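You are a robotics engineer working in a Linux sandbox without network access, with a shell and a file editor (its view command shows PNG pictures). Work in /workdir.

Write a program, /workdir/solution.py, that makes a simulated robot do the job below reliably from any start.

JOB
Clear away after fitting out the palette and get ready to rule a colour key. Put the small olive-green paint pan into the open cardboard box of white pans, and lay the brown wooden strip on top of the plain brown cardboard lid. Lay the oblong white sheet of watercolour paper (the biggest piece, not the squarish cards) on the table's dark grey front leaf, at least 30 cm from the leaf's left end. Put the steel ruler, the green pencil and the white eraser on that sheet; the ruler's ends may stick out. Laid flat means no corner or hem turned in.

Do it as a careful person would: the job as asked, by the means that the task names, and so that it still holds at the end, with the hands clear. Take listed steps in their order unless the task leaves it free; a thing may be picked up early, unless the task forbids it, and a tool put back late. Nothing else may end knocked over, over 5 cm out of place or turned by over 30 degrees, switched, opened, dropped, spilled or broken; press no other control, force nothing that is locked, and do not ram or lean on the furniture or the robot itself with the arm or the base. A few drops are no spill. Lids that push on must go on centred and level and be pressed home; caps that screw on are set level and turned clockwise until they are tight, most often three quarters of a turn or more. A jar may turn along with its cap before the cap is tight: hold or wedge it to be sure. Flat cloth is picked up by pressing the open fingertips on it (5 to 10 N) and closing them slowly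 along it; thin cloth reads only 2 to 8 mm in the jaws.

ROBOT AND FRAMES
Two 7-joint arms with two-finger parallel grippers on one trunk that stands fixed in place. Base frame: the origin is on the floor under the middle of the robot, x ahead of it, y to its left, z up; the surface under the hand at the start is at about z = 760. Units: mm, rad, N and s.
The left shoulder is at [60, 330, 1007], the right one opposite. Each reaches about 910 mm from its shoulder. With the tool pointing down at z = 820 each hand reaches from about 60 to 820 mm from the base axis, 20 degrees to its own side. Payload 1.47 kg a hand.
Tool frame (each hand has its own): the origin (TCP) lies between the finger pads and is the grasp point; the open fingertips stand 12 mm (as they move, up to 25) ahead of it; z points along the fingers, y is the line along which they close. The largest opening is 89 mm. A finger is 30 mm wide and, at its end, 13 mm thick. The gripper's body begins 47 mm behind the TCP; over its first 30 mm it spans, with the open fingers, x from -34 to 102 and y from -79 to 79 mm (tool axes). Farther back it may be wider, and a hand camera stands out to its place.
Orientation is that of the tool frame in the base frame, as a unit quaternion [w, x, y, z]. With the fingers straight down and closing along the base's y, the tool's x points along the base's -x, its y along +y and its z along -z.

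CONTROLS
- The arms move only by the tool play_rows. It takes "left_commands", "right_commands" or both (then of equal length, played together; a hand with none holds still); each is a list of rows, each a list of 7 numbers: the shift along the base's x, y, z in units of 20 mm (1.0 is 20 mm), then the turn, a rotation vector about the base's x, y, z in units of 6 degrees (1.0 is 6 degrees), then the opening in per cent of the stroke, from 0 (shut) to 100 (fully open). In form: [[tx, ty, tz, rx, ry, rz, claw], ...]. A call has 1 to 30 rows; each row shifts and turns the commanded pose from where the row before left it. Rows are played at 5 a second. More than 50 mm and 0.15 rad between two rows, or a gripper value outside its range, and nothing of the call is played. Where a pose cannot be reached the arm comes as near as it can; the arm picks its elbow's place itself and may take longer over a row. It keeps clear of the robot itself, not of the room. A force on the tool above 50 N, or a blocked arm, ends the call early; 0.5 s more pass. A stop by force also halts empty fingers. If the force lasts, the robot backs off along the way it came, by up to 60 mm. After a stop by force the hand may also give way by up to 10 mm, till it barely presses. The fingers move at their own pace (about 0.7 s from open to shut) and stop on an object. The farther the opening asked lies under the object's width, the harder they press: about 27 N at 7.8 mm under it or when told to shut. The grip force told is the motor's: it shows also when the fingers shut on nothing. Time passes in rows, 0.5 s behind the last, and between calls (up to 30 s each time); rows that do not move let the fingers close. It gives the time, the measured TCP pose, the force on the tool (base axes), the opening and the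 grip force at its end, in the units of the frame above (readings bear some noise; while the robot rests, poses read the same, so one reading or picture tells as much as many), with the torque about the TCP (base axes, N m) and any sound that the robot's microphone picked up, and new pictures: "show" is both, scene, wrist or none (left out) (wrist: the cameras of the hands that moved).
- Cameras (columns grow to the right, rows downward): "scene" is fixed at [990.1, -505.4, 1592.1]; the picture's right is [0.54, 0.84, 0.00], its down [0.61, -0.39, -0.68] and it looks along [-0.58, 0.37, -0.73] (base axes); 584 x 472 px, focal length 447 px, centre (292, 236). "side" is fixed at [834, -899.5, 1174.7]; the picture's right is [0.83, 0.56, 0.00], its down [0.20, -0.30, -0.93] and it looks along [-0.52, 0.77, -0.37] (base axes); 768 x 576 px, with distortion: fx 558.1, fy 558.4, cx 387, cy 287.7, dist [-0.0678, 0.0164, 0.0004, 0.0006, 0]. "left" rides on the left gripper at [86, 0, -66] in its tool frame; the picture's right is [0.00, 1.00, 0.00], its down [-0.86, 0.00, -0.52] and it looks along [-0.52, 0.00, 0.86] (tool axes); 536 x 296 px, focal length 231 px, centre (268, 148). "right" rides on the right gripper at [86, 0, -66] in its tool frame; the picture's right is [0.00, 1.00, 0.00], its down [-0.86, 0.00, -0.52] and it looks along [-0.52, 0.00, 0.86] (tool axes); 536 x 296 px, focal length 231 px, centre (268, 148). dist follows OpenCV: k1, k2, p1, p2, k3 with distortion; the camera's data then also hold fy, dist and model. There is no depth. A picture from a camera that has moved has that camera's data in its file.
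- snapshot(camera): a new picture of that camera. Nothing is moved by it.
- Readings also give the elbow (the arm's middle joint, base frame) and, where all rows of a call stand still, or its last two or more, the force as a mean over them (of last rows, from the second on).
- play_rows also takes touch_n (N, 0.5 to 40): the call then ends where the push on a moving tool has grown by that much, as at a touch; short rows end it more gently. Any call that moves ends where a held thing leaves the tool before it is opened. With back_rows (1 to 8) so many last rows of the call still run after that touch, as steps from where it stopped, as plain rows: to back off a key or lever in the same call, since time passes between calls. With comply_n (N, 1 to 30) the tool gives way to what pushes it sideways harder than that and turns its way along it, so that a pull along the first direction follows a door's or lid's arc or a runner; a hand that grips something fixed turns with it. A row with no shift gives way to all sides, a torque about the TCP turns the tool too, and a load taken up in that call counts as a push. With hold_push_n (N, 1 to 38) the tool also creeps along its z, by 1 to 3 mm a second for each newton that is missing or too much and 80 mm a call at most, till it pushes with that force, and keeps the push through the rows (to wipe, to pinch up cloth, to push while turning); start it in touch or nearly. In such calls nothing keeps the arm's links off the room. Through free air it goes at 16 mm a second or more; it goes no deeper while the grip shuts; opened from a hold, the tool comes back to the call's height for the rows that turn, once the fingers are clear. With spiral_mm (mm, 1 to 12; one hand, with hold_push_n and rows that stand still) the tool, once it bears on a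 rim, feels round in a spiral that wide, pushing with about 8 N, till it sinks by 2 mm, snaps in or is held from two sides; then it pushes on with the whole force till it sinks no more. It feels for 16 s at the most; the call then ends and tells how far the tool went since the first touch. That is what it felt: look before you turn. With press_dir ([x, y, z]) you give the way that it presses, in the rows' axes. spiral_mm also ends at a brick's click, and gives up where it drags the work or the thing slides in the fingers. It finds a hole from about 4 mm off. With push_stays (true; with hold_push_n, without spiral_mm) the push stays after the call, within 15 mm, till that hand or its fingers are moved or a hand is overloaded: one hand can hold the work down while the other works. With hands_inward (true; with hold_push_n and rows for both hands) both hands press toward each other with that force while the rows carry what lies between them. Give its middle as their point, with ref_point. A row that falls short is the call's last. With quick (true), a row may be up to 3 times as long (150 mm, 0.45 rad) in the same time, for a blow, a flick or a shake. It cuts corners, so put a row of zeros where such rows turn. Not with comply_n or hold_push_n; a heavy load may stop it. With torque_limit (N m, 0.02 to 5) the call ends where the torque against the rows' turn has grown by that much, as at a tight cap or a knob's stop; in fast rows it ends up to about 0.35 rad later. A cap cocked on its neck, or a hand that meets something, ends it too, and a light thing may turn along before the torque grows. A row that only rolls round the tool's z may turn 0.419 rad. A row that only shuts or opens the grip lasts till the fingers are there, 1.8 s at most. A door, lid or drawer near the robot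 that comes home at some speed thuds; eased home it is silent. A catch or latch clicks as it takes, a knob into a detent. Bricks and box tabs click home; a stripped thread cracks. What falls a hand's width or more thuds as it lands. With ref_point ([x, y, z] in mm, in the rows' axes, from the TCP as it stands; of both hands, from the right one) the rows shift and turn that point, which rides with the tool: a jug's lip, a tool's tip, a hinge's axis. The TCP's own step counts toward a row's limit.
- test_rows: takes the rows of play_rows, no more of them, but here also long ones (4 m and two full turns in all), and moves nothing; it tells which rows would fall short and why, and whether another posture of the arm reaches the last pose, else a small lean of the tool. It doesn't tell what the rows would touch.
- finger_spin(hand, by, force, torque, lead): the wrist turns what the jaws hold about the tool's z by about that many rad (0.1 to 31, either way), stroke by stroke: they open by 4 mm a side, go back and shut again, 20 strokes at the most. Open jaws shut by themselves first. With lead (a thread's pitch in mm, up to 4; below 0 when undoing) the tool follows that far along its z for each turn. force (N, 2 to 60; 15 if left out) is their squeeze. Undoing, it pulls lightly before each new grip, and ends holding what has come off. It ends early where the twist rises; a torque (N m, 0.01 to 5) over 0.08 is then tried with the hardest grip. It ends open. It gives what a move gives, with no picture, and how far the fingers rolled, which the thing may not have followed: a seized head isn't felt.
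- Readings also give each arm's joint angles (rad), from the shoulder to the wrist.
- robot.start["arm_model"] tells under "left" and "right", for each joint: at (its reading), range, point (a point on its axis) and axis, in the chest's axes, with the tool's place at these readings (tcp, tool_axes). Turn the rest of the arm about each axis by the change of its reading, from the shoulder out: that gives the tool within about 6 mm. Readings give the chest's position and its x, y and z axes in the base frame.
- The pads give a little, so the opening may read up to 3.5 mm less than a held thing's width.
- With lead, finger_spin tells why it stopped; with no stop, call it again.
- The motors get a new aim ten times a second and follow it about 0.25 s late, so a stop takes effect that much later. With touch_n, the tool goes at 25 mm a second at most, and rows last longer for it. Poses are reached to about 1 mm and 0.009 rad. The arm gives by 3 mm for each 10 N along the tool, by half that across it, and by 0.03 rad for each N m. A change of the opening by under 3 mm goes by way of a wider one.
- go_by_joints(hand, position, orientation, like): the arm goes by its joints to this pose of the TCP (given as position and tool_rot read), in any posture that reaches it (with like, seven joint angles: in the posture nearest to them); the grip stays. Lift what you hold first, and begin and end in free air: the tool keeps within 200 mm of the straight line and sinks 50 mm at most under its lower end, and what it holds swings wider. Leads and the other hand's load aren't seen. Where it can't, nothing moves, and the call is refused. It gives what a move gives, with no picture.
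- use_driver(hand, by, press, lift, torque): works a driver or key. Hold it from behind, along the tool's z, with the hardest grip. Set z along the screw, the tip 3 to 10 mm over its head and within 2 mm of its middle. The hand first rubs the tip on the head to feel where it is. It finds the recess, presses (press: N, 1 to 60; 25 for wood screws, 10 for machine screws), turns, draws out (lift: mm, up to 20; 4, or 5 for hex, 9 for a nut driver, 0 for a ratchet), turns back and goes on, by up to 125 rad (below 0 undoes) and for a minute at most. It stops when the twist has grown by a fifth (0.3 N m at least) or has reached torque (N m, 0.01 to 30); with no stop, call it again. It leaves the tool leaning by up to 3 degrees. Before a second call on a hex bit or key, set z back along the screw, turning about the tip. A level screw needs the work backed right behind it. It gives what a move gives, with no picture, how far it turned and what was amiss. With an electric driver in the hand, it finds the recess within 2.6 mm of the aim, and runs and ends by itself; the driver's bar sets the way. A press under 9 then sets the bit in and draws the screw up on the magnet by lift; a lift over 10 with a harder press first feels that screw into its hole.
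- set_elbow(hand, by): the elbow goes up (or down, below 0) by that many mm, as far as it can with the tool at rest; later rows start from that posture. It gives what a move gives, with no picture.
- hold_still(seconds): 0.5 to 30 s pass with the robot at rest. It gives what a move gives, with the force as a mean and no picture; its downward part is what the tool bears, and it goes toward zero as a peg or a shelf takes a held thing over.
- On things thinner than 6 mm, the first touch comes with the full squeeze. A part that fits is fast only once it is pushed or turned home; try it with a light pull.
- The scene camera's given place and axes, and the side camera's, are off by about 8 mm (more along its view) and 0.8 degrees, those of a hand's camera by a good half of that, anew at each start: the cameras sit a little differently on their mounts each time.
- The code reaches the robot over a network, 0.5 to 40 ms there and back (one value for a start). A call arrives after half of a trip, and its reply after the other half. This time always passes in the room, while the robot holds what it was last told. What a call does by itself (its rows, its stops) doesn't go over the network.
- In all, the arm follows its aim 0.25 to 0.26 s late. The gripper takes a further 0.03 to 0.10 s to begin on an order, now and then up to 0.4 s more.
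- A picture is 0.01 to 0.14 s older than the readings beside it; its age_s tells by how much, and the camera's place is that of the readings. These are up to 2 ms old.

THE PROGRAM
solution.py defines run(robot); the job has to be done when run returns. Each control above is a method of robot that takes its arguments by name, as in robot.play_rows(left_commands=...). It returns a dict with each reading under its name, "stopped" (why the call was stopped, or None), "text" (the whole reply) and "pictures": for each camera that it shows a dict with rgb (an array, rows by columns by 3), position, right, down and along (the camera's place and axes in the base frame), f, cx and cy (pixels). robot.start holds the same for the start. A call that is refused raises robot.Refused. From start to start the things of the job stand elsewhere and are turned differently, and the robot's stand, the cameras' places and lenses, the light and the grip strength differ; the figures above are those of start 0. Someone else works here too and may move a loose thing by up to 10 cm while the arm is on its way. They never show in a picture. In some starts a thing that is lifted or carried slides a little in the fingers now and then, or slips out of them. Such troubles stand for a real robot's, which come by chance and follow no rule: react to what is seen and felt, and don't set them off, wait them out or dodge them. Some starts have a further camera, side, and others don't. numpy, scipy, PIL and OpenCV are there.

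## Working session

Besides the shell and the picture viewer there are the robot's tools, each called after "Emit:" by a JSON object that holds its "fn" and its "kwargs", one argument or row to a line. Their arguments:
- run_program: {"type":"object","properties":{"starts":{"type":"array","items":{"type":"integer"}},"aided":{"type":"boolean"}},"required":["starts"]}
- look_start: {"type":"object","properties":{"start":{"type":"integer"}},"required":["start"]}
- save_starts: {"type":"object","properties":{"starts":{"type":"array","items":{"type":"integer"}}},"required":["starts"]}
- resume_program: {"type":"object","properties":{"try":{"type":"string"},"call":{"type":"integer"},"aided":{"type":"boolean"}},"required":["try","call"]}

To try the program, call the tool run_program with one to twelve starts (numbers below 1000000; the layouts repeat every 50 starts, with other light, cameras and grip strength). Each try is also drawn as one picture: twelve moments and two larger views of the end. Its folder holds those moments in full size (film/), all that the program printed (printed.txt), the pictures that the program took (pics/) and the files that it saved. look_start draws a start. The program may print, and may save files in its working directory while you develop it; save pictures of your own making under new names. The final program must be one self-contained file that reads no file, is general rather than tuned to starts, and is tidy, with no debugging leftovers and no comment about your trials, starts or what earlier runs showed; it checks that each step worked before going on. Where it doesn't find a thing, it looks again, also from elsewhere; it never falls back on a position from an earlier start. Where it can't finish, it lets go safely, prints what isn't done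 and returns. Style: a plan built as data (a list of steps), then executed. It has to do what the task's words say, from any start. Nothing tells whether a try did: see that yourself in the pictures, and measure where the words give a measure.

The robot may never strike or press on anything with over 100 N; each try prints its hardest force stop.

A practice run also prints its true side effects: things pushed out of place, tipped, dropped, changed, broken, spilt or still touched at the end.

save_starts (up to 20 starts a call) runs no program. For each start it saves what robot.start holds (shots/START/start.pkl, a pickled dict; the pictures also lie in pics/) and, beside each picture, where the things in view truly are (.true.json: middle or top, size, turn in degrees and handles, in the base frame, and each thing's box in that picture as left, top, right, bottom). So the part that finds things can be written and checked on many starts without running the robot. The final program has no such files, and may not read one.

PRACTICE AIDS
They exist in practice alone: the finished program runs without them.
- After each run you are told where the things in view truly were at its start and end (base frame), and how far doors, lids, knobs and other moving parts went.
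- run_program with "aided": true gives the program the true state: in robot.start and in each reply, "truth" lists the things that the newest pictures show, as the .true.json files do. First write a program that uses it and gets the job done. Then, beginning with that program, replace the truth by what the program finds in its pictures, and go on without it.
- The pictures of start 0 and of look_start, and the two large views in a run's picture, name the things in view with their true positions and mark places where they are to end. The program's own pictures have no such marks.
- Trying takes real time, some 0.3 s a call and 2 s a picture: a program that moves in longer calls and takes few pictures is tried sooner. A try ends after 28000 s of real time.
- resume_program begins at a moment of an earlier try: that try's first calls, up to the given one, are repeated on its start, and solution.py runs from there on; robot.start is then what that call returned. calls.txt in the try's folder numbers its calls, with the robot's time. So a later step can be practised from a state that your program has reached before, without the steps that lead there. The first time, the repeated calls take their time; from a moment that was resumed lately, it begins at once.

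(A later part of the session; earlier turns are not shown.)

Emit:
{"fn": "run_program", "kwargs": {
  "starts": [2,3,4,6,11,12,18,21,25,26],
  "aided": true
}}

```text
start 2: the program ran to its end; ended at 42 s after 14 calls; force stops 0; side effects: none; picture: runs/009_start2/film.png
truly, at the start (base frame, mm): full pan middle [480.0, -230.0, 765.0], turned 130.0 degrees; cardboard box middle [698.0, -369.0, 779.0], turned 146.0 degrees; wooden strip middle [700.0, -230.0, 767.0], turned 107.0 degrees; cardboard box lid middle [740.0, -80.0, 772.0], turned -90.0 degrees; watercolour paper sheet middle [745.0, 200.0, 760.0]; table front leaf top [441.0, -150.0, 760.0], turned -90.0 degrees; steel ruler middle [646.0, 222.0, 761.0], turned -84.0 degrees; pencil middle [525.0, 199.0, 764.0], turned -110.0 degrees; eraser middle [543.0, 309.0, 766.0], turned 176.0 degrees; sponge middle [656.0, 477.0, 776.0]; full pan middle [691.0, -327.0, 789.0], turned -122.0 degrees; half pan middle [695.0, -315.0, 779.0], turned -124.0 degrees; full pan middle [650.0, -379.0, 769.0], turned 147.0 degrees; full pan middle [669.0, -365.0, 779.0], turned 146.0 degrees; full pan middle [688.0, -340.0, 779.0], turned 146.0 degrees; kitchen scale tare button middle [614.0, 545.0, 779.0], slid to -0.0 (shut 0.0, open 2.0)
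truly, at the end (base frame, mm): full pan middle [480.0, -230.0, 765.0], turned 130.0 degrees; cardboard box middle [698.0, -369.0, 779.0], turned 146.0 degrees; wooden strip middle [700.0, -230.0, 767.0], turned 107.0 degrees; cardboard box lid middle [740.0, -80.0, 772.0], turned -90.0 degrees; watercolour paper sheet middle [745.0, 200.0, 760.0]; table front leaf top [441.0, -150.0, 760.0], turned -90.0 degrees; steel ruler middle [646.0, 222.0, 761.0], turned -84.0 degrees; pencil middle [525.0, 199.0, 764.0], turned -110.0 degrees; eraser middle [543.0, 309.0, 766.0], turned 176.0 degrees; sponge middle [656.0, 477.0, 776.0]; round brush middle [845.0, 268.0, 764.0], turned -88.0 degrees; kitchen scale middle [700.0, 600.0, 769.0], turned -90.0 degrees; flat brush middle [881.0, 274.0, 764.0], turned -92.0 degrees; full pan middle [650.0, -379.0, 769.0], turned 147.0 degrees; full pan middle [669.0, -392.0, 769.0], turned 147.0 degrees; full pan middle [669.0, -365.0, 779.0], turned 146.0 degrees
truly, parts that move: kitchen scale tare button slides from 0 (shut) to 2 (open) mm: -0 at the start, -0 to -0 on the way, -0 at the end; paper tin lid turns from 0 (shut) to 150 (open) degrees: -0 at the start, -0 to -0 on the way, -0 at the end

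start 3: the program ran to its end; ended at 44 s after 14 calls; force stops 0; side effects: none; picture: runs/009_start3/film.png
truly, at the start (base frame, mm): full pan middle [490.0, -289.0, 765.0], turned 29.0 degrees; cardboard box middle [684.0, -448.0, 779.0], turned 177.0 degrees; wooden strip middle [627.0, -122.0, 767.0], turned -82.0 degrees; cardboard box lid middle [740.0, -130.0, 772.0], turned -90.0 degrees; watercolour paper sheet middle [745.0, 150.0, 760.0]; table front leaf top [441.0, -200.0, 760.0], turned -90.0 degrees; steel ruler middle [632.0, 118.0, 762.0], turned -88.0 degrees; pencil middle [410.0, 9.0, 764.0], turned -52.0 degrees; eraser middle [462.0, 329.0, 766.0], turned 8.0 degrees; full pan middle [656.0, -416.0, 789.0], turned -90.0 degrees; full pan middle [661.0, -428.0, 779.0], turned 178.0 degrees; half pan middle [673.0, -403.0, 779.0], turned -92.0 degrees; full pan middle [657.0, -460.0, 779.0], turned 178.0 degrees; full pan middle [700.0, -407.0, 789.0], turned -91.0 degrees; full pan middle [685.0, -432.0, 779.0], turned 179.0 degrees; full pan middle [648.0, -482.0, 769.0], turned 179.0 degrees
truly, at the end (base frame, mm): full pan middle [490.0, -289.0, 765.0], turned 29.0 degrees; cardboard box middle [684.0, -448.0, 779.0], turned 177.0 degrees; wooden strip middle [627.0, -122.0, 767.0], turned -82.0 degrees; cardboard box lid middle [740.0, -130.0, 772.0], turned -90.0 degrees; watercolour paper sheet middle [745.0, 150.0, 760.0]; table front leaf top [441.0, -200.0, 760.0], turned -90.0 degrees; steel ruler middle [632.0, 118.0, 762.0], turned -88.0 degrees; pencil middle [410.0, 9.0, 764.0], turned -52.0 degrees; eraser middle [462.0, 329.0, 766.0], turned 8.0 degrees; sponge middle [656.0, 427.0, 776.0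]; kitchen scale tare button middle [614.0, 495.0, 779.0], slid to -0.0 (shut 0.0, open 2.0); kitchen scale middle [700.0, 550.0, 769.0], turned -90.0 degrees; full pan middle [648.0, -482.0, 769.0], turned 179.0 degrees; full pan middle [656.0, -416.0, 789.0], turned -90.0 degrees; full pan middle [657.0, -460.0, 779.0], turned 178.0 degrees; full pan middle [661.0, -428.0, 779.0], turned 178.0 degrees
truly, parts that move: kitchen scale tare button slides from 0 (shut) to 2 (open) mm: -0 at the start, -0 to -0 on the way, -0 at the end; paper tin lid turns from 0 (shut) to 150 (open) degrees: -0 at the start, -0 to -0 on the way, -0 at the end

start 4: the program ran to its end; ended at 39 s after 14 calls; force stops 0; side effects: none; picture: runs/009_start4/film.png
truly, at the start (base frame, mm): full pan middle [522.0, -160.0, 765.0], turned -172.0 degrees; cardboard box middle [675.0, -419.0, 779.0], turned 3.0 degrees; wooden strip middle [620.0, -159.0, 767.0], turned -3.0 degrees; cardboard box lid middle [670.0, -55.0, 772.0], turned -146.0 degrees; watercolour paper sheet middle [695.0, 200.0, 760.0]; table front leaf top [391.0, -150.0, 760.0], turned -90.0 degrees; steel ruler middle [539.0, 369.0, 761.0], turned 1.0 degrees; pencil middle [469.0, 7.0, 764.0], turned 50.0 degrees; eraser middle [326.0, 326.0, 766.0], turned 15.0 degrees; half pan middle [642.0, -403.0, 789.0], turned 88.0 degrees; full pan middle [637.0, -390.0, 779.0], turned 4.0 degrees; full pan middle [646.0, -423.0, 789.0], turned 96.0 degrees; full pan middle [640.0, -386.0, 769.0], turned 8.0 degrees; full pan middle [658.0, -403.0, 779.0], turned 4.0 degrees; full pan middle [663.0, -385.0, 769.0], turned 6.0 degrees; half pan middle [658.0, -442.0, 789.0], turned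 5.0 degrees
truly, at the end (base frame, mm): full pan middle [522.0, -160.0, 765.0], turned -172.0 degrees; cardboard box middle [675.0, -419.0, 779.0], turned 3.0 degrees; wooden strip middle [620.0, -159.0, 767.0], turned -3.0 degrees; cardboard box lid middle [670.0, -55.0, 772.0], turned -146.0 degrees; watercolour paper sheet middle [695.0, 200.0, 760.0]; table front leaf top [391.0, -150.0, 760.0], turned -90.0 degrees; steel ruler middle [539.0, 369.0, 761.0], turned 1.0 degrees; pencil middle [469.0, 7.0, 764.0], turned 50.0 degrees; eraser middle [326.0, 326.0, 766.0], turned 15.0 degrees; half pan middle [642.0, -403.0, 789.0], turned 88.0 degrees; full pan middle [646.0, -423.0, 789.0], turned 96.0 degrees; full pan middle [637.0, -390.0, 779.0], turned 4.0 degrees; half pan middle [658.0, -442.0, 789.0], turned 5.0 degrees; full pan middle [666.0, -462.0, 789.0], turned 95.0 degrees; half pan middle [659.0, -434.0, 779.0], turned 4.0 degrees; full pan middle [640.0, -386.0, 769.0], turned 8.0 degrees
truly, parts that move: kitchen scale tare button slides from 0 (shut) to 2 (open) mm: -0 at the start, -0 to -0 on the way, -0 at the end; paper tin lid turns from 0 (shut) to 150 (open) degrees: -0 at the start, -0 to -0 on the way, -0 at the end

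start 6: the program ran to its end; ended at 42 s after 14 calls; force stops 0; side effects: none; picture: runs/009_start6/film.png
truly, at the start (base frame, mm): full pan middle [520.0, -399.0, 765.0], turned 143.0 degrees; cardboard box middle [692.0, -399.0, 779.0], turned -87.0 degrees; wooden strip middle [705.0, -58.0, 767.0], turned 96.0 degrees; cardboard box lid middle [727.0, -231.0, 772.0], turned 177.0 degrees; watercolour paper sheet middle [795.0, 200.0, 760.0]; table front leaf top [491.0, -150.0, 760.0], turned -90.0 degrees; steel ruler middle [684.0, 164.0, 762.0], turned -79.0 degrees; pencil middle [404.0, 348.0, 764.0], turned -113.0 degrees; eraser middle [556.0, 87.0, 766.0], turned -7.0 degrees; full pan middle [650.0, -388.0, 789.0], turned 5.0 degrees; half pan middle [669.0, -380.0, 789.0], turned -84.0 degrees; full pan middle [689.0, -368.0, 789.0], turned 6.0 degrees; half pan middle [709.0, -365.0, 789.0], turned -3.0 degrees; full pan middle [663.0, -431.0, 789.0], turned 6.0 degrees; full pan middle [675.0, -424.0, 779.0], turned -86.0 degrees
truly, at the end (base frame, mm): full pan middle [520.0, -399.0, 765.0], turned 143.0 degrees; cardboard box middle [692.0, -399.0, 779.0], turned -87.0 degrees; wooden strip middle [705.0, -58.0, 767.0], turned 96.0 degrees; cardboard box lid middle [727.0, -231.0, 772.0], turned 177.0 degrees; watercolour paper sheet middle [795.0, 200.0, 760.0]; table front leaf top [491.0, -150.0, 760.0], turned -90.0 degrees; steel ruler middle [684.0, 164.0, 762.0], turned -79.0 degrees; pencil middle [404.0, 348.0, 764.0], turned -113.0 degrees; eraser middle [556.0, 87.0, 766.0], turned -7.0 degrees; full pan middle [650.0, -388.0, 789.0], turned 5.0 degrees; full pan middle [663.0, -431.0, 789.0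], turned 6.0 degrees; half pan middle [669.0, -380.0, 789.0], turned -84.0 degrees; full pan middle [675.0, -424.0, 779.0], turned -86.0 degrees; round brush middle [895.0, 268.0, 764.0], turned -88.0 degrees; full pan middle [689.0, -368.0, 789.0], turned 6.0 degrees; full pan middle [707.0, -424.0, 779.0], turned -86.0 degrees
truly, parts that move: kitchen scale tare button slides from 0 (shut) to 2 (open) mm: -0 at the start, -0 to -0 on the way, -0 at the end; paper tin lid turns from 0 (shut) to 150 (open) degrees: -0 at the start, -0 to -0 on the way, -0 at the end

start 11: the program ran to its end; ended at 41 s after 14 calls; force stops 0; side effects: none; picture: runs/009_start11/film.png
truly, at the start (base frame, mm): full pan middle [614.0, -514.0, 765.0], turned 132.0 degrees; cardboard box middle [749.0, -414.0, 779.0], turned -92.0 degrees; wooden strip middle [685.0, -100.0, 767.0], turned -90.0 degrees; cardboard box lid middle [722.0, -231.0, 772.0], turned 80.0 degrees; watercolour paper sheet middle [795.0, 200.0, 760.0]; table front leaf top [491.0, -150.0, 760.0], turned -90.0 degrees; steel ruler middle [631.0, 339.0, 761.0], turned 171.0 degrees; pencil middle [433.0, 82.0, 764.0], turned 110.0 degrees; eraser middle [381.0, 355.0, 766.0], turned 48.0 degrees
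truly, at the end (base frame, mm): full pan middle [614.0, -514.0, 765.0], turned 132.0 degrees; cardboard box middle [749.0, -414.0, 779.0], turned -92.0 degrees; wooden strip middle [685.0, -100.0, 767.0], turned -90.0 degrees; cardboard box lid middle [722.0, -231.0, 772.0], turned 80.0 degrees; watercolour paper sheet middle [795.0, 200.0, 760.0]; table front leaf top [491.0, -150.0, 760.0], turned -90.0 degrees; steel ruler middle [631.0, 339.0, 761.0], turned 171.0 degrees; pencil middle [433.0, 82.0, 764.0], turned 110.0 degrees; eraser middle [381.0, 355.0, 766.0], turned 48.0 degrees; kitchen scale tare button middle [664.0, 545.0, 779.0], slid to -0.0 (shut 0.0, open 2.0); sponge middle [706.0, 477.0, 776.0]; full pan middle [708.0, -399.0, 789.0], turned 0.0 degrees; full pan middle [717.0, -443.0, 789.0], turned 1.0 degrees; full pan middle [729.0, -438.0, 779.0], turned -91.0 degrees; half pan middle [727.0, -393.0, 789.0], turned -90.0 degrees; full pan middle [733.0, -413.0, 779.0], turned -90.0 degrees
truly, parts that move: kitchen scale tare button slides from 0 (shut) to 2 (open) mm: -0 at the start, -0 to -0 on the way, -0 at the end; paper tin lid turns from 0 (shut) to 150 (open) degrees: -0 at the start, -0 to -0 on the way, -0 at the end

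start 12: the program ran to its end; ended at 45 s after 14 calls; force stops 0; side effects: none; picture: runs/009_start12/film.png
truly, at the start (base frame, mm): full pan middle [512.0, -17.0, 765.0], turned 34.0 degrees; cardboard box middle [698.0, -195.0, 779.0], turned -148.0 degrees; wooden strip middle [699.0, -11.0, 767.0], turned 103.0 degrees; cardboard box lid middle [790.0, -30.0, 772.0], turned -90.0 degrees; watercolour paper sheet middle [795.0, 250.0, 760.0]; table front leaf top [491.0, -100.0, 760.0], turned -90.0 degrees; steel ruler middle [644.0, 212.0, 761.0], turned -100.0 degrees; pencil middle [488.0, 467.0, 764.0], turned 43.0 degrees; eraser middle [509.0, 347.0, 766.0], turned -44.0 degrees; half pan middle [647.0, -175.0, 779.0], turned -58.0 degrees; full pan middle [656.0, -184.0, 789.0], turned -56.0 degrees; half pan middle [663.0, -164.0, 779.0], turned -58.0 degrees; full pan middle [667.0, -192.0, 779.0], turned -148.0 degrees; full pan middle [688.0, -152.0, 789.0], turned -57.0 degrees; full pan middle [669.0, -214.0, 769.0], turned -149.0 degrees; full pan middle [690.0, -181.0, 779.0], turned -147.0 degrees
truly, at the end (base frame, mm): full pan middle [512.0, -17.0, 765.0], turned 34.0 degrees; cardboard box middle [698.0, -195.0, 779.0], turned -148.0 degrees; wooden strip middle [699.0, -11.0, 767.0], turned 103.0 degrees; cardboard box lid middle [790.0, -30.0, 772.0], turned -90.0 degrees; watercolour paper sheet middle [795.0, 250.0, 760.0]; table front leaf top [491.0, -100.0, 760.0], turned -90.0 degrees; steel ruler middle [644.0, 212.0, 761.0], turned -100.0 degrees; pencil middle [488.0, 467.0, 764.0], turned 43.0 degrees; eraser middle [509.0, 347.0, 766.0], turned -44.0 degrees; sponge middle [706.0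, 527.0, 776.0]; kitchen scale tare button middle [664.0, 595.0, 779.0], slid to -0.0 (shut 0.0, open 2.0); kitchen scale middle [750.0, 650.0, 769.0], turned -90.0 degrees; round brush middle [895.0, 318.0, 764.0], turned -88.0 degrees; flat brush middle [931.0, 324.0, 764.0], turned -92.0 degrees
truly, parts that move: kitchen scale tare button slides from 0 (shut) to 2 (open) mm: -0 at the start, -0 to -0 on the way, -0 at the end; paper tin lid turns from 0 (shut) to 150 (open) degrees: -0 at the start, -0 to -0 on the way, -0 at the end

start 18: the program ran to its end; ended at 43 s after 14 calls; force stops 0; side effects: none; picture: runs/009_start18/film.png
truly, at the start (base frame, mm): full pan middle [498.0, -159.0, 765.0], turned 2.0 degrees; cardboard box middle [804.0, -273.0, 779.0], turned 115.0 degrees; wooden strip middle [672.0, -284.0, 767.0], turned -87.0 degrees; cardboard box lid middle [784.0, -115.0, 772.0], turned -168.0 degrees; watercolour paper sheet middle [795.0, 200.0, 760.0]; table front leaf top [491.0, -150.0, 760.0], turned -90.0 degrees; steel ruler middle [664.0, 241.0, 761.0], turned -74.0 degrees; pencil middle [548.0, 374.0, 764.0], turned -63.0 degrees; eraser middle [457.0, 191.0, 766.0], turned -139.0 degrees
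truly, at the end (base frame, mm): full pan middle [498.0, -159.0, 765.0], turned 2.0 degrees; cardboard box middle [804.0, -273.0, 779.0], turned 115.0 degrees; wooden strip middle [672.0, -284.0, 767.0], turned -87.0 degrees; cardboard box lid middle [784.0, -115.0, 772.0], turned -168.0 degrees; watercolour paper sheet middle [795.0, 200.0, 760.0]; table front leaf top [491.0, -150.0, 760.0], turned -90.0 degrees; steel ruler middle [664.0, 241.0, 761.0], turned -74.0 degrees; pencil middle [548.0, 374.0, 764.0], turned -63.0 degrees; eraser middle [457.0, 191.0, 766.0], turned -139.0 degrees; sponge middle [706.0, 477.0, 776.0]
truly, parts that move: paper tin lid turns from 0 (shut) to 150 (open) degrees: -0 at the start, -0 to -0 on the way, -0 at the end; kitchen scale tare button slides from 0 (shut) to 2 (open) mm: -0 at the start, -0 to -0 on the way, -0 at the end

start 21: the program ran to its end; ended at 46 s after 14 calls; force stops 0; side effects: none; picture: runs/009_start21/film.png
truly, at the start (base frame, mm): full pan middle [574.0, -239.0, 765.0], turned 17.0 degrees; cardboard box middle [698.0, -289.0, 779.0], turned 21.0 degrees; wooden strip middle [635.0, -150.0, 767.0], turned -90.0 degrees; cardboard box lid middle [731.0, -101.0, 772.0], turned -99.0 degrees; watercolour paper sheet middle [745.0, 150.0, 760.0]; table front leaf top [441.0, -200.0, 760.0], turned -90.0 degrees; steel ruler middle [597.0, 178.0, 761.0], turned 82.0 degrees; pencil middle [430.0, 266.0, 764.0], turned -95.0 degrees; eraser middle [509.0, 249.0, 766.0], turned -1.0 degrees; full pan middle [652.0, -273.0, 779.0], turned 22.0 degrees; half pan middle [660.0, -283.0, 789.0], turned 105.0 degrees; full pan middle [663.0, -301.0, 779.0], turned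 22.0 degrees; full pan middle [669.0, -302.0, 789.0], turned 114.0 degrees; full pan middle [676.0, -279.0, 779.0], turned 22.0 degrees; full pan middle [675.0, -261.0, 769.0], turned 23.0 degrees; half pan middle [687.0, -317.0, 789.0], turned 23.0 degrees
truly, at the end (base frame, mm): full pan middle [574.0, -239.0, 765.0], turned 17.0 degrees; cardboard box middle [698.0, -289.0, 779.0], turned 21.0 degrees; wooden strip middle [635.0, -150.0, 767.0], turned -90.0 degrees; cardboard box lid middle [731.0, -101.0, 772.0], turned -99.0 degrees; watercolour paper sheet middle [745.0, 150.0, 760.0]; table front leaf top [441.0, -200.0, 760.0], turned -90.0 degrees; steel ruler middle [597.0, 178.0, 761.0], turned 82.0 degrees; pencil middle [430.0, 266.0, 764.0], turned -95.0 degrees; eraser middle [509.0, 249.0, 766.0], turned -1.0 degrees; sponge middle [656.0, 427.0, 776.0]; round brush middle [845.0, 218.0, 764.0], turned -88.0 degrees; kitchen scale middle [700.0, 550.0, 769.0], turned -90.0 degrees; flat brush middle [881.0, 224.0, 764.0], turned -92.0 degrees; full pan middle [663.0, -301.0, 779.0], turned 22.0 degrees; full pan middle [669.0, -302.0, 789.0], turned 114.0 degrees; half pan middle [660.0, -283.0, 789.0], turned 105.0 degrees
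truly, parts that move: kitchen scale tare button slides from 0 (shut) to 2 (open) mm: -0 at the start, -0 to -0 on the way, -0 at the end; paper tin lid turns from 0 (shut) to 150 (open) degrees: -0 at the start, -0 to -0 on the way, -0 at the end

start 25: the program ran to its end; ended at 44 s after 14 calls; force stops 0; side effects: none; picture: runs/009_start25/film.png
truly, at the start (base frame, mm): full pan middle [444.0, -163.0, 765.0], turned 62.0 degrees; cardboard box middle [626.0, -382.0, 779.0], turned -143.0 degrees; wooden strip middle [567.0, -165.0, 767.0], turned 55.0 degrees; cardboard box lid middle [674.0, -99.0, 772.0], turned 0.0 degrees; watercolour paper sheet middle [695.0, 200.0, 760.0]; table front leaf top [391.0, -150.0, 760.0], turned -90.0 degrees; steel ruler middle [576.0, 257.0, 761.0], turned -96.0 degrees; pencil middle [296.0, 275.0, 764.0], turned 63.0 degrees; eraser middle [501.0, 100.0, 766.0], turned 104.0 degrees; half pan middle [574.0, -367.0, 779.0], turned -53.0 degrees; half pan middle [588.0, -354.0, 779.0], turned -53.0 degrees; full pan middle [612.0, -340.0, 789.0], turned -52.0 degrees; full pan middle [584.0, -375.0, 789.0], turned -51.0 degrees; full pan middle [609.0, -340.0, 779.0], turned -53.0 degrees; half pan middle [629.0, -352.0, 789.0], turned -141.0 degrees; full pan middle [595.0, -382.0, 779.0], turned -143.0 degrees
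truly, at the end (base frame, mm): full pan middle [444.0, -163.0, 765.0], turned 62.0 degrees; cardboard box middle [626.0, -382.0, 779.0], turned -143.0 degrees; wooden strip middle [567.0, -165.0, 767.0], turned 55.0 degrees; cardboard box lid middle [674.0, -99.0, 772.0], turned 0.0 degrees; watercolour paper sheet middle [695.0, 200.0, 760.0]; table front leaf top [391.0, -150.0, 760.0], turned -90.0 degrees; steel ruler middle [576.0, 257.0, 761.0], turned -96.0 degrees; pencil middle [296.0, 275.0, 764.0], turned 63.0 degrees; eraser middle [501.0, 100.0, 766.0], turned 104.0 degrees; full pan middle [584.0, -375.0, 789.0], turned -51.0 degrees; half pan middle [574.0, -367.0, 779.0], turned -53.0 degrees; full pan middle [595.0, -382.0, 779.0], turned -143.0 degrees; round brush middle [795.0, 268.0, 764.0], turned -88.0 degrees; half pan middle [588.0, -354.0, 779.0], turned -53.0 degrees; full pan middle [613.0, -409.0, 779.0], turned -143.0 degrees; full pan middle [620.0, -431.0, 769.0], turned -142.0 degrees
truly, parts that move: kitchen scale tare button slides from 0 (shut) to 2 (open) mm: -0 at the start, -0 to -0 on the way, -0 at the end; paper tin lid turns from 0 (shut) to 150 (open) degrees: -0 at the start, -0 to -0 on the way, -0 at the end

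start 26: the program ran to its end; ended at 40 s after 14 calls; force stops 0; side effects: none; picture: runs/009_start26/film.png
truly, at the start (base frame, mm): full pan middle [464.0, -595.0, 765.0], turned -116.0 degrees; cardboard box middle [646.0, -399.0, 779.0], turned 153.0 degrees; wooden strip middle [576.0, -209.0, 767.0], turned 174.0 degrees; cardboard box lid middle [628.0, -100.0, 772.0], turned -56.0 degrees; watercolour paper sheet middle [695.0, 150.0, 760.0]; table front leaf top [391.0, -200.0, 760.0], turned -90.0 degrees; steel ruler middle [544.0, 215.0, 761.0], turned -70.0 degrees; pencil middle [322.0, 362.0, 764.0], turned -48.0 degrees; eraser middle [400.0, 97.0, 766.0], turned 149.0 degrees; full pan middle [633.0, -358.0, 789.0], turned -114.0 degrees; full pan middle [630.0, -352.0, 769.0], turned 153.0 degrees; full pan middle [633.0, -372.0, 779.0], turned 154.0 degrees; full pan middle [616.0, -399.0, 779.0], turned 154.0 degrees; full pan middle [615.0, -384.0, 769.0], turned 152.0 degrees; half pan middle [654.0, -353.0, 779.0], turned -116.0 degrees; full pan middle [599.0, -415.0, 769.0], turned 155.0 degrees
truly, at the end (base frame, mm): full pan middle [464.0, -595.0, 765.0], turned -116.0 degrees; cardboard box middle [646.0, -399.0, 779.0], turned 153.0 degrees; wooden strip middle [576.0, -209.0, 767.0], turned 174.0 degrees; cardboard box lid middle [628.0, -100.0, 772.0], turned -56.0 degrees; watercolour paper sheet middle [695.0, 150.0, 760.0]; table front leaf top [391.0, -200.0, 760.0], turned -90.0 degrees; steel ruler middle [544.0, 215.0, 761.0], turned -70.0 degrees; pencil middle [322.0, 362.0, 764.0], turned -48.0 degrees; eraser middle [400.0, 97.0, 766.0], turned 149.0 degrees; full pan middle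 [599.0, -415.0, 769.0], turned 155.0 degrees; full pan middle [616.0, -399.0, 779.0], turned 154.0 degrees; full pan middle [620.0, -425.0, 769.0], turned 155.0 degrees; full pan middle [636.0, -413.0, 779.0], turned 154.0 degrees; full pan middle [615.0, -384.0, 769.0], turned 152.0 degrees; full pan middle [633.0, -372.0, 779.0], turned 154.0 degrees; full pan middle [633.0, -358.0, 789.0], turned -114.0 degrees
truly, parts that move: kitchen scale tare button slides from 0 (shut) to 2 (open) mm: -0 at the start, -0 to -0 on the way, -0 at the end; paper tin lid turns from 0 (shut) to 150 (open) degrees: -0 at the start, -0 to -0 on the way, -0 at the end
```

```bash
cd /workdir; mkdir -p src
python3 - <<'E'
import pickle,glob,numpy as np,cv2
D=[pickle.load(open(f,'rb')) for f in sorted(glob.glob('runs/00[789]*/data.pkl'))]
U=np.zeros((296,536))
for d in D:
    for c in('left','right'):
        m=np.max([p['rgb'].max(2) for p in d['survey']+d['close'] if p['cam']==c],0)<95
        U+=m
ys=np.where(U>0)
for y in range(160,296,12):
    r=U[y]>0
    l=np.where(r[:268])[0]; q=np.where(r[268:])[0]+268
    print(y,(l.min(),l.max()) if len(l) else None,(q.min(),q.max()) if len(q) else None)
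E
cat > src/cam.py <<'E'
TABLE_Z = 760.0

class Shot:
    """One hand-camera picture. `mount` is the camera's correction: turn (rad), shift (mm)."""

    def __init__(self, picture, mount):
        self.mount = mount
        self.given_at = np.array(picture["position"], float)
        self.given_axes = np.array([picture[k] for k in ("right", "down", "along")], float)
        self.f, self.centre = picture["f"], np.array([picture["cx"], picture["cy"]]) - 0.5
        rgb = np.asarray(picture["rgb"], np.float32)
        self.log = np.log(rgb + 6)
        self.glare = rgb.max(2) > 250
        self.clear = np.ones(rgb.shape[:2], np.float32)
        finger = np.array([(122, 174), (172, 174), (192, 215), (192, 250), (168, 296), (34, 296)])
        cv2.fillPoly(self.clear, [finger, finger * (-1, 1) + (rgb.shape[1], 0)], 0)

    def frame(self):
        axes = Rotation.from_rotvec(self.mount[:3]).as_matrix() @ self.given_axes
        return self.given_at + self.mount[3:] @ self.given_axes, axes

    def pixels(self, points):
        at, axes = self.frame()
        p = (points - at) @ axes.T
        return p[..., :2] / np.maximum(p[..., 2:], 1e-3) * self.f + self.centre

    def rays(self, pixels):
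        """The camera's place, and each pixel's sideways run per mm of descent."""
        at, axes = self.frame()
        d = np.c_[(pixels - self.centre) / self.f, np.ones(len(pixels))] @ axes
        return at, d[:, :2] / -d[:, 2:]

    def from_above(self, grid, z):
        """Log colours of the level plane at z, and how well each cell is seen (0: not)."""
        points = np.dstack([grid, np.full(grid.shape[:2], z)])
        uv = self.pixels(points).astype(np.float32)
        colour = cv2.remap(self.log, uv, None, cv2.INTER_CUBIC, borderMode=cv2.BORDER_REPLICATE)
        seen = cv2.remap(self.clear, uv, None, cv2.INTER_LINEAR) > 0.99
        offset = points - self.frame()[0]
        steep = -offset[..., 2] / np.linalg.norm(offset, axis=2)
        return colour, (seen * (steep > 0.55) * steep ** 3).astype(np.float32)


def make_grid(x0, x1, y0, y1, cell):
    return np.dstack(np.meshgrid(np.arange(x0, x1, cell), np.arange(y0, y1, cell), indexing="ij"))


def match_patches(a, b, grid, tops):
    """Pixels that show the same spots of the table in the shots a and b."""
    (grey_a, seen_a), (grey_b, seen_b) = tops
    half, reach, cell = 9, 12, grid[1, 0, 0] - grid[0, 0, 0]
    room = cv2.erode((seen_a & seen_b).astype(np.uint8), np.ones((2 * half + 9,) * 2), borderValue=0)
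    edge = half + reach
    room[:edge] = room[-edge:] = room[:, :edge] = room[:, -edge:] = 0
    corners = cv2.goodFeaturesToTrack(grey_a, 150, 0.002, 12, mask=room, blockSize=9) if room.any() else None
    pairs = []
    for j, i in [] if corners is None else corners.reshape(-1, 2).astype(int):
        fit = cv2.matchTemplate(grey_b[i - edge:i + edge + 1, j - edge:j + edge + 1],
                                grey_a[i - half:i + half + 1, j - half:j + half + 1], cv2.TM_CCOEFF_NORMED)
        m, n = np.unravel_index(fit.argmax(), fit.shape)
        if fit[m, n] < 0.88 or min(m, n) == 0 or max(m, n) == 2 * reach:
            continue
        dm, dn = np.gradient(fit[m - 1:m + 2, n - 1:n + 2].astype(float))
        mixed = np.gradient(dm, axis=1)[1, 1]
        bend = np.array([[dm[2, 1] - dm[0, 1], mixed], [mixed, dn[1, 2] - dn[1, 0]]])
        if np.linalg.eigvalsh(bend).max() < -0.008:
            shift = np.array([m, n]) - reach - np.linalg.solve(bend, [dm[1, 1], dn[1, 1]])
            pairs.append([[*grid[i, j], TABLE_Z], [*(grid[i, j] + shift * cell), TABLE_Z]])
    pairs = np.array(pairs).reshape(-1, 2, 3)
    return a.pixels(pairs[:, 0]), b.pixels(pairs[:, 1])


def calibrate(shots, mounts):
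    """Adjusts the cameras' mounts so that overlapping shots agree on the table top."""
    grid = make_grid(280, 1000, -720, 720, 1.5)
    tops = [(cv2.GaussianBlur(np.exp(c.mean(2) / 2), (0, 0), 0.8), w > 0)
            for c, w in (s.from_above(grid, TABLE_Z) for s in shots)]
    links = [(shots[i], shots[j], *match_patches(shots[i], shots[j], grid, (tops[i], tops[j])))
             for i, j in itertools.combinations(range(len(shots)), 2)]
    links = [link for link in links if len(link[2])]
    spread = np.tile([0.008] * 3 + [4.0] * 3, len(mounts))

    def misfit(x, tolerance):
        for mount, values in zip(mounts, (x * spread).reshape(-1, 6)):
            mount[:] = values
        errors = []
        for a, b, in_a, in_b in links:
            (at_a, run_a), (at_b, run_b) = a.rays(in_a), b.rays(in_b)
            gap = (at_a[:2] + run_a * (at_a[2] - TABLE_Z - 1)) - (at_b[:2] + run_b * (at_b[2] - TABLE_Z - 1))
            parallax = run_a - run_b
            size = np.linalg.norm(parallax, axis=1) + 1e-6
            along = (gap * parallax).sum(1) / size / np.hypot(1, 1.5 * size)
            across = (gap[:, 0] * parallax[:, 1] - gap[:, 1] * parallax[:, 0]) / size
            e = np.c_[along, across] / tolerance
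            r2 = (e ** 2).sum(1, keepdims=True) + 1e-9
            errors.append((e * np.sqrt(np.log1p(r2) / r2)).ravel())
        return np.concatenate(errors + [x])

    x = np.concatenate(mounts) / spread
    for tolerance in (4.0, 1.5, 0.7):
        x = least_squares(misfit, x, args=(tolerance,), max_nfev=25).x
    misfit(x, 1.0)
    return sum(len(link[2]) for link in links)
E
cat > src/head.py <<'E'
import itertools
from dataclasses import dataclass, replace

import cv2
import numpy as np
from scipy.optimize import least_squares
from scipy.spatial.transform import Rotation

E
cat > tools/lib.py <<'E'
import pickle,glob,time,sys,os
def load(*parts):
    g={}
    for p in ('head',)+parts: exec(compile(open(f'/workdir/src/{p}.py').read(),p,'exec'),g)
    return g
def datasets():
    for f in sorted(glob.glob('/workdir/runs/00[789]*/data.pkl')):
        yield f.split('/')[-2], pickle.load(open(f,'rb'))
E
cat > tools/t_cal.py <<'E'
from lib import *
globals().update(load('cam')); np.set_printoptions(precision=1,suppress=True,linewidth=200)
out={}
for name,d in datasets():
    mounts={'left':np.zeros(6),'right':np.zeros(6)}
    S=[Shot(p,mounts[p['cam']]) for p in d['survey']]
    t=time.time(); n=calibrate(S,list(mounts.values())); t=time.time()-t
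    out[name]={k:v.copy() for k,v in mounts.items()}
    # check on the sheet's corners in the close view
    p=[p for p in d['close'] if 'sheet' in p['tag']][0]; s=Shot(p,mounts['left'])
    C=np.array(d['truth']['watercolour paper sheet']['corners']); uv=s.pixels(C).astype(np.float32)
    r=cv2.cornerSubPix(s.log.mean(2),uv.copy().reshape(-1,1,2),(5,5),(-1,-1),(3,30,0.01)).reshape(-1,2)
    at,run=s.rays(r); e=at[:2]+run*(at[2]-760.3)-C[:,:2]
    print(name,n,'%.1fs'%t,[np.r_[np.degrees(m[:3])*10,m[3:]] for m in mounts.values()],'err',e.mean(0),np.abs(e).max().round(1))
pickle.dump(out,open('/workdir/mounts.pkl','wb'))
E
cd tools; python3 t_cal.py
```

```text
160 None None
172 None None
184 (np.int64(148), np.int64(165)) (np.int64(345), np.int64(362))
196 (np.int64(136), np.int64(180)) (np.int64(343), np.int64(393))
208 (np.int64(128), np.int64(183)) (np.int64(340), np.int64(402))
220 (np.int64(118), np.int64(187)) (np.int64(338), np.int64(410))
232 (np.int64(110), np.int64(190)) (np.int64(341), np.int64(419))
244 (np.int64(101), np.int64(189)) (np.int64(345), np.int64(428))
256 (np.int64(80), np.int64(185)) (np.int64(344), np.int64(488))
268 (np.int64(0), np.int64(182)) (np.int64(348), np.int64(449))
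280 (np.int64(59), np.int64(264)) (np.int64(270), np.int64(460))
292 (np.int64(38), np.int64(174)) (np.int64(272), np.int64(478))
007_start0 411 3.9s [array([2.7, 0. , 3. , 1.6, 3.7, 4.4]), array([-1.9, -1.4,  1.3,  0.2, -2. , 11.1])] err [-0.7  0.2] 1.0
007_start27 250 3.7s [array([ 3.7, -1.6,  4.2,  2.3, -4.5, -1.1]), array([ 1.8, -2.7,  5.2,  3.9, -8.7, -1. ])] err [-0.2  0.7] 1.2
008_start1 491 3.5s [array([-4.9,  2.8, -1.1,  3.6, -2.6, -2.4]), array([-1.1, -1.5, -0.9, -3.3, -0.7,  5.1])] err [0.9 0.7] 1.1
009_start11 371 3.2s [array([-1.6, -3.6, -0.7, -3. , -2. ,  1.8]), array([-3.5, -1.3, -1.1,  3.4, -1. , -3.2])] err [-0.3  0.7] 1.6
009_start12 399 4.0s [array([  0.1,  -0.6,   2.7,   5.4,   6.1, -10.7]), array([ 2.6, -0.3, -3.3,  1.4, -1.9,  3.4])] err [ 0.1 -1.2] 2.1
009_start18 363 3.8s [array([ 6.5, -3.6,  0.7, -2.1, -3.2, -5.7]), array([-0.9,  2. , -0.1,  5.5,  0.5,  3.3])] err [0.4 0.6] 1.3
009_start2 405 3.3s [array([-1. ,  1.6, -0.7,  2.4, -1.6, -0.1]), array([ 3.7,  4.2, -7.3,  2.9, -1.7,  6.3])] err [ 0.7 -1. ] 1.3
009_start21 325 3.6s [array([-0.5,  1.7, -2.1,  5. , -8.3,  1.6]), array([  2.7,   1.8,   0.1,   3.3,  -1.4, -12.2])] err [0.4 0.3] 1.0
009_start25 464 3.8s [array([ 0.9,  3. , -4.5,  0.7,  2. ,  1.8]), array([-2.3, -0.5, -1.4, -3.4, -0.6,  4.1])] err [ 1.3 -0.9] 1.8
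009_start26 559 4.0s [array([ 1. , -2. ,  2.3, -1.1,  3.4, -8.4]), array([-1.5,  1.9, -1.4,  2.3, -0.2,  3.6])] err [ 0.6 -1.3] 2.1
009_start3 417 4.2s [array([ 2.7, -0.6, -3.5, -0.2, -0.4, -0. ]), array([ 0.4,  3.4, -3.9, -1.1,  0.6,  4. ])] err [1.3 0.5] 1.8
009_start4 370 5.2s [array([-1.5,  2.4, -3.5, -3.8, -3.6,  0.5]), array([-5.5, -0.9,  4.1,  1.4, -2.7, -6. ])] err [-0.2  0.6] 1.0
009_start6 441 6.4s [array([ 0. , -2. , -3.3, -1.4, -0.9,  4.1]), array([-4.5,  2.7,  0.3, -2.1, -1.4, -8.4])] err [0.2 0.6] 1.2
```

```bash
cd /workdir; cat > tools/t_col.py <<'E'
from lib import *
globals().update(load('cam')); np.set_printoptions(precision=2,suppress=True,linewidth=200)
M=pickle.load(open('/workdir/mounts.pkl','rb'))
OPP=np.array([[1/3,1/3,1/3],[1,-1,0],[0.5,0.5,-1]])
def sample(s,t,sh=3,z=None):
    a=np.radians(t.get('yaw',2)); sz=t.get('size',[125,180,0]); z=z or t.get('foot_top_z',[0,760])[1]
    if t['name']=='pencil': sz=[130,9,0]; z=765
    u,v=np.meshgrid(np.linspace(-1,1,15)*(sz[0]/2-sh),np.linspace(-1,1,15)*(sz[1]/2-sh))
    g=np.dstack([t['centre'][0]+u*np.cos(a)-v*np.sin(a),t['centre'][1]+u*np.sin(a)+v*np.cos(a)])
    c,w=s.from_above(g,z)
    return np.median(c[w>0],0) if (w>0).mean()>0.5 else None
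res={}
for name,d in datasets():
    T=d['truth']; L=T['table front leaf']['top']; off=np.array([L[0]-391,L[1]+150])
    T['leaf']=dict(name='leaf',centre=[L[0]+50,0],size=[140,1400],yaw=0)
    line=[]
    for p in d['survey']+d['close']:
        s=Shot(p,M[name][p['cam']])
        g=make_grid(L[0]-120,L[0]+120,-700,700,5); c,w=s.from_above(g,760)
        if (w>0).sum()<300: continue
        leaf=np.median(c[w>0],0)
        line.append((p['cam'],OPP@leaf))
        T['table']=dict(name='t',centre=off+[700,370],size=[150,80],yaw=0)
        T['mat']=dict(name='t',centre=off+[570,-560],size=[60,120],yaw=0)
        T['mat2']=dict(name='t',centre=off+[560,-20],size=[30,30],yaw=0)
        T['tape']=dict(name='t',centre=off+[600,38],size=[100,12],yaw=0)
        for n in ['pan','cardboard box','wooden strip','cardboard box lid','watercolour paper sheet','steel ruler','pencil','eraser','table','mat','mat2','tape']:
            v=sample(s,T[n])
            if v is not None: res.setdefault(n,[]).append(OPP@(v-leaf))
    if name in('009_start3','009_start4','007_start27'):
        for c in('left','right'): print(name,c,*[v for k,v in line if k==c])
for n,v in res.items():
    v=np.array(v); print(n,len(v),'med',np.median(v,0),'lo',np.percentile(v,2,0),'hi',np.percentile(v,98,0))
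E
cd tools; python3 t_col.py
```

```text
007_start27 left [ 4.87 -0.03 -0.09] [ 4.9  -0.03 -0.08] [ 4.66 -0.02 -0.08] [ 4.75 -0.02 -0.08] [ 4.85 -0.03 -0.08] [ 4.85 -0.03 -0.08] [ 4.76 -0.03 -0.08] [ 4.9  -0.03 -0.08] [ 4.8  -0.02 -0.08]
007_start27 right [ 4.82 -0.08 -0.15] [ 4.86 -0.06 -0.14] [ 4.94 -0.06 -0.16] [ 4.75 -0.06 -0.15] [ 4.84 -0.07 -0.15] [ 4.82 -0.06 -0.15] [ 4.78 -0.07 -0.14] [ 4.67 -0.06 -0.14] [ 4.82 -0.07 -0.15] [ 4.83 -0.07 -0.14]
009_start3 left [ 4.53 -0.13 -0.19] [ 4.79 -0.12 -0.18] [ 4.53 -0.13 -0.18] [ 4.65 -0.12 -0.18] [ 4.63 -0.13 -0.19] [ 4.64 -0.12 -0.18] [ 4.71 -0.13 -0.18] [ 4.68 -0.13 -0.18]
009_start3 right [ 4.6  -0.06 -0.13] [ 4.75 -0.06 -0.13] [ 4.67 -0.05 -0.13] [ 4.65 -0.06 -0.13] [ 4.62 -0.06 -0.12] [ 4.54 -0.06 -0.12] [ 4.65 -0.05 -0.13] [ 4.65 -0.06 -0.12]
009_start4 left [ 4.37 -0.03 -0.06] [ 4.61 -0.03 -0.05] [ 4.56 -0.02 -0.05] [ 4.47 -0.03 -0.05] [ 4.39 -0.02 -0.06] [ 4.51 -0.02 -0.05] [ 4.43 -0.03 -0.06]
009_start4 right [ 4.57 -0.03 -0.07] [ 4.49 -0.03 -0.07] [ 4.38 -0.03 -0.07] [ 4.34 -0.04 -0.07] [ 4.42 -0.03 -0.07]
pan 72 med [-0.07 -0.05  0.3 ] lo [-0.57 -0.09  0.18] hi [ 0.24 -0.    0.4 ]
cardboard box 46 med [ 0.12 -0.01  0.05] lo [-0.23 -0.03  0.03] hi [0.33 0.03 0.11]
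wooden strip 78 med [-0.05  0.21  0.57] lo [-0.22  0.18  0.52] hi [0.13 0.23 0.6 ]
cardboard box lid 47 med [0.1  0.12 0.31] lo [0.01 0.1  0.29] hi [0.2  0.13 0.32]
steel ruler 74 med [ 0.62 -0.01  0.03] lo [ 0.52 -0.03  0.  ] hi [0.72 0.   0.04]
eraser 83 med [0.73 0.02 0.08] lo [ 0.62 -0.01  0.05] hi [0.83 0.06 0.12]
mat 30 med [ 0.76 -0.01  0.03] lo [ 0.61 -0.03  0.02] hi [0.85 0.02 0.09]
mat2 94 med [ 0.71 -0.03  0.03] lo [ 0.41 -0.05  0.01] hi [0.84 0.05 0.1 ]
watercolour paper sheet 48 med [0.75 0.02 0.09] lo [0.62 0.   0.05] hi [0.88 0.04 0.11]
pencil 77 med [-0.25 -0.48  0.24] lo [-0.54 -0.61  0.13] hi [ 0.31 -0.15  0.29]
tape 71 med [0.51 0.02 0.13] lo [0.4 0.  0.1] hi [0.62 0.04 0.27]
table 19 med [ 0.25 -0.02 -0.07] lo [ 0.11 -0.03 -0.08] hi [ 0.36 -0.02 -0.05]
```

```bash
cd /workdir; cat > src/see.py <<'E'
OPPONENT = np.array([[1 / 3, 1 / 3, 1 / 3], [1, -1, 0], [0.5, 0.5, -1]], np.float32)


class TopView:
    """Shots merged into one map of a level plane: (lightness, redness, yellowness) over the leaf's."""

    def __init__(self, shots, z, bounds=(230, 960, -820, 900), cell=1.5):
        self.grid, self.cell = make_grid(*bounds, cell), cell
        total = np.zeros((*self.grid.shape[:2], 3), np.float32)
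        weights = np.zeros(self.grid.shape[:2], np.float32)
        for shot in shots:
            colour, weight = shot.from_above(self.grid, z)
            weight = weight ** 2
            total += (colour - shot.leaf_colour) * weight[..., None]
            weights += weight
        self.seen = weights > 0
        self.colour = (total / np.maximum(weights, 1e-9)[..., None]) @ OPPONENT.T


def balance(shot, known):
    """Gives the shot the leaf's colour at its own exposure, by comparing it with known shots."""
    grid = make_grid(280, 960, -720, 720, 5.0)
    colour, weight = shot.from_above(grid, TABLE_Z)
    usable = (weight > 0) & (colour.max(2) < np.log(245))
    if not known:
        shot.leaf_colour = np.median(colour[usable & (abs(grid[..., 0] - 440) < 60)], 0)
        return
    steps = []
    for other in known:
        theirs, their_weight = other.from_above(grid, TABLE_Z)
        both = usable & (their_weight > 0) & (theirs.max(2) < np.log(245))
        steps.append((colour - theirs + other.leaf_colour)[both])
    steps = np.concatenate(steps)
    shot.leaf_colour = np.median(steps, 0) if len(steps) > 50 else known[-1].leaf_colour
E
cat >> tools/lib.py <<'E'
def prep(g,name,d):
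    import numpy as np
    M=pickle.load(open('/workdir/mounts.pkl','rb'))[name]
    S=[];C=[]
    for p in d['survey']:
        s=g['Shot'](p,M[p['cam']]); g['balance'](s,S); S.append(s)
    for p in d['close']:
        s=g['Shot'](p,M[p['cam']]); g['balance'](s,S); s.tag=p['tag']; C.append(s)
    return S,C
def show(v,gain=100):
    import numpy as np
    O=np.array([[1/3,1/3,1/3],[1,-1,0],[0.5,0.5,-1]])
    im=np.exp(v.colour@np.linalg.inv(O).T)*gain*v.seen[...,None]
    return np.ascontiguousarray(np.clip(im,0,255).astype(np.uint8)[::-1,::-1,::-1])
E
cat > tools/t_mos.py <<'E'
from lib import *
g=load('cam','see'); globals().update(g)
ims=[]
for name,d in datasets():
    if name in('009_start3','009_start11','009_start26'):
        S,C=prep(g,name,d); ims.append(show(TopView(S,761)))
cv2.imwrite('/workdir/pics/m.png',np.vstack(ims))
E
cd tools; python3 t_mos.py
```

```text
(no output)
```

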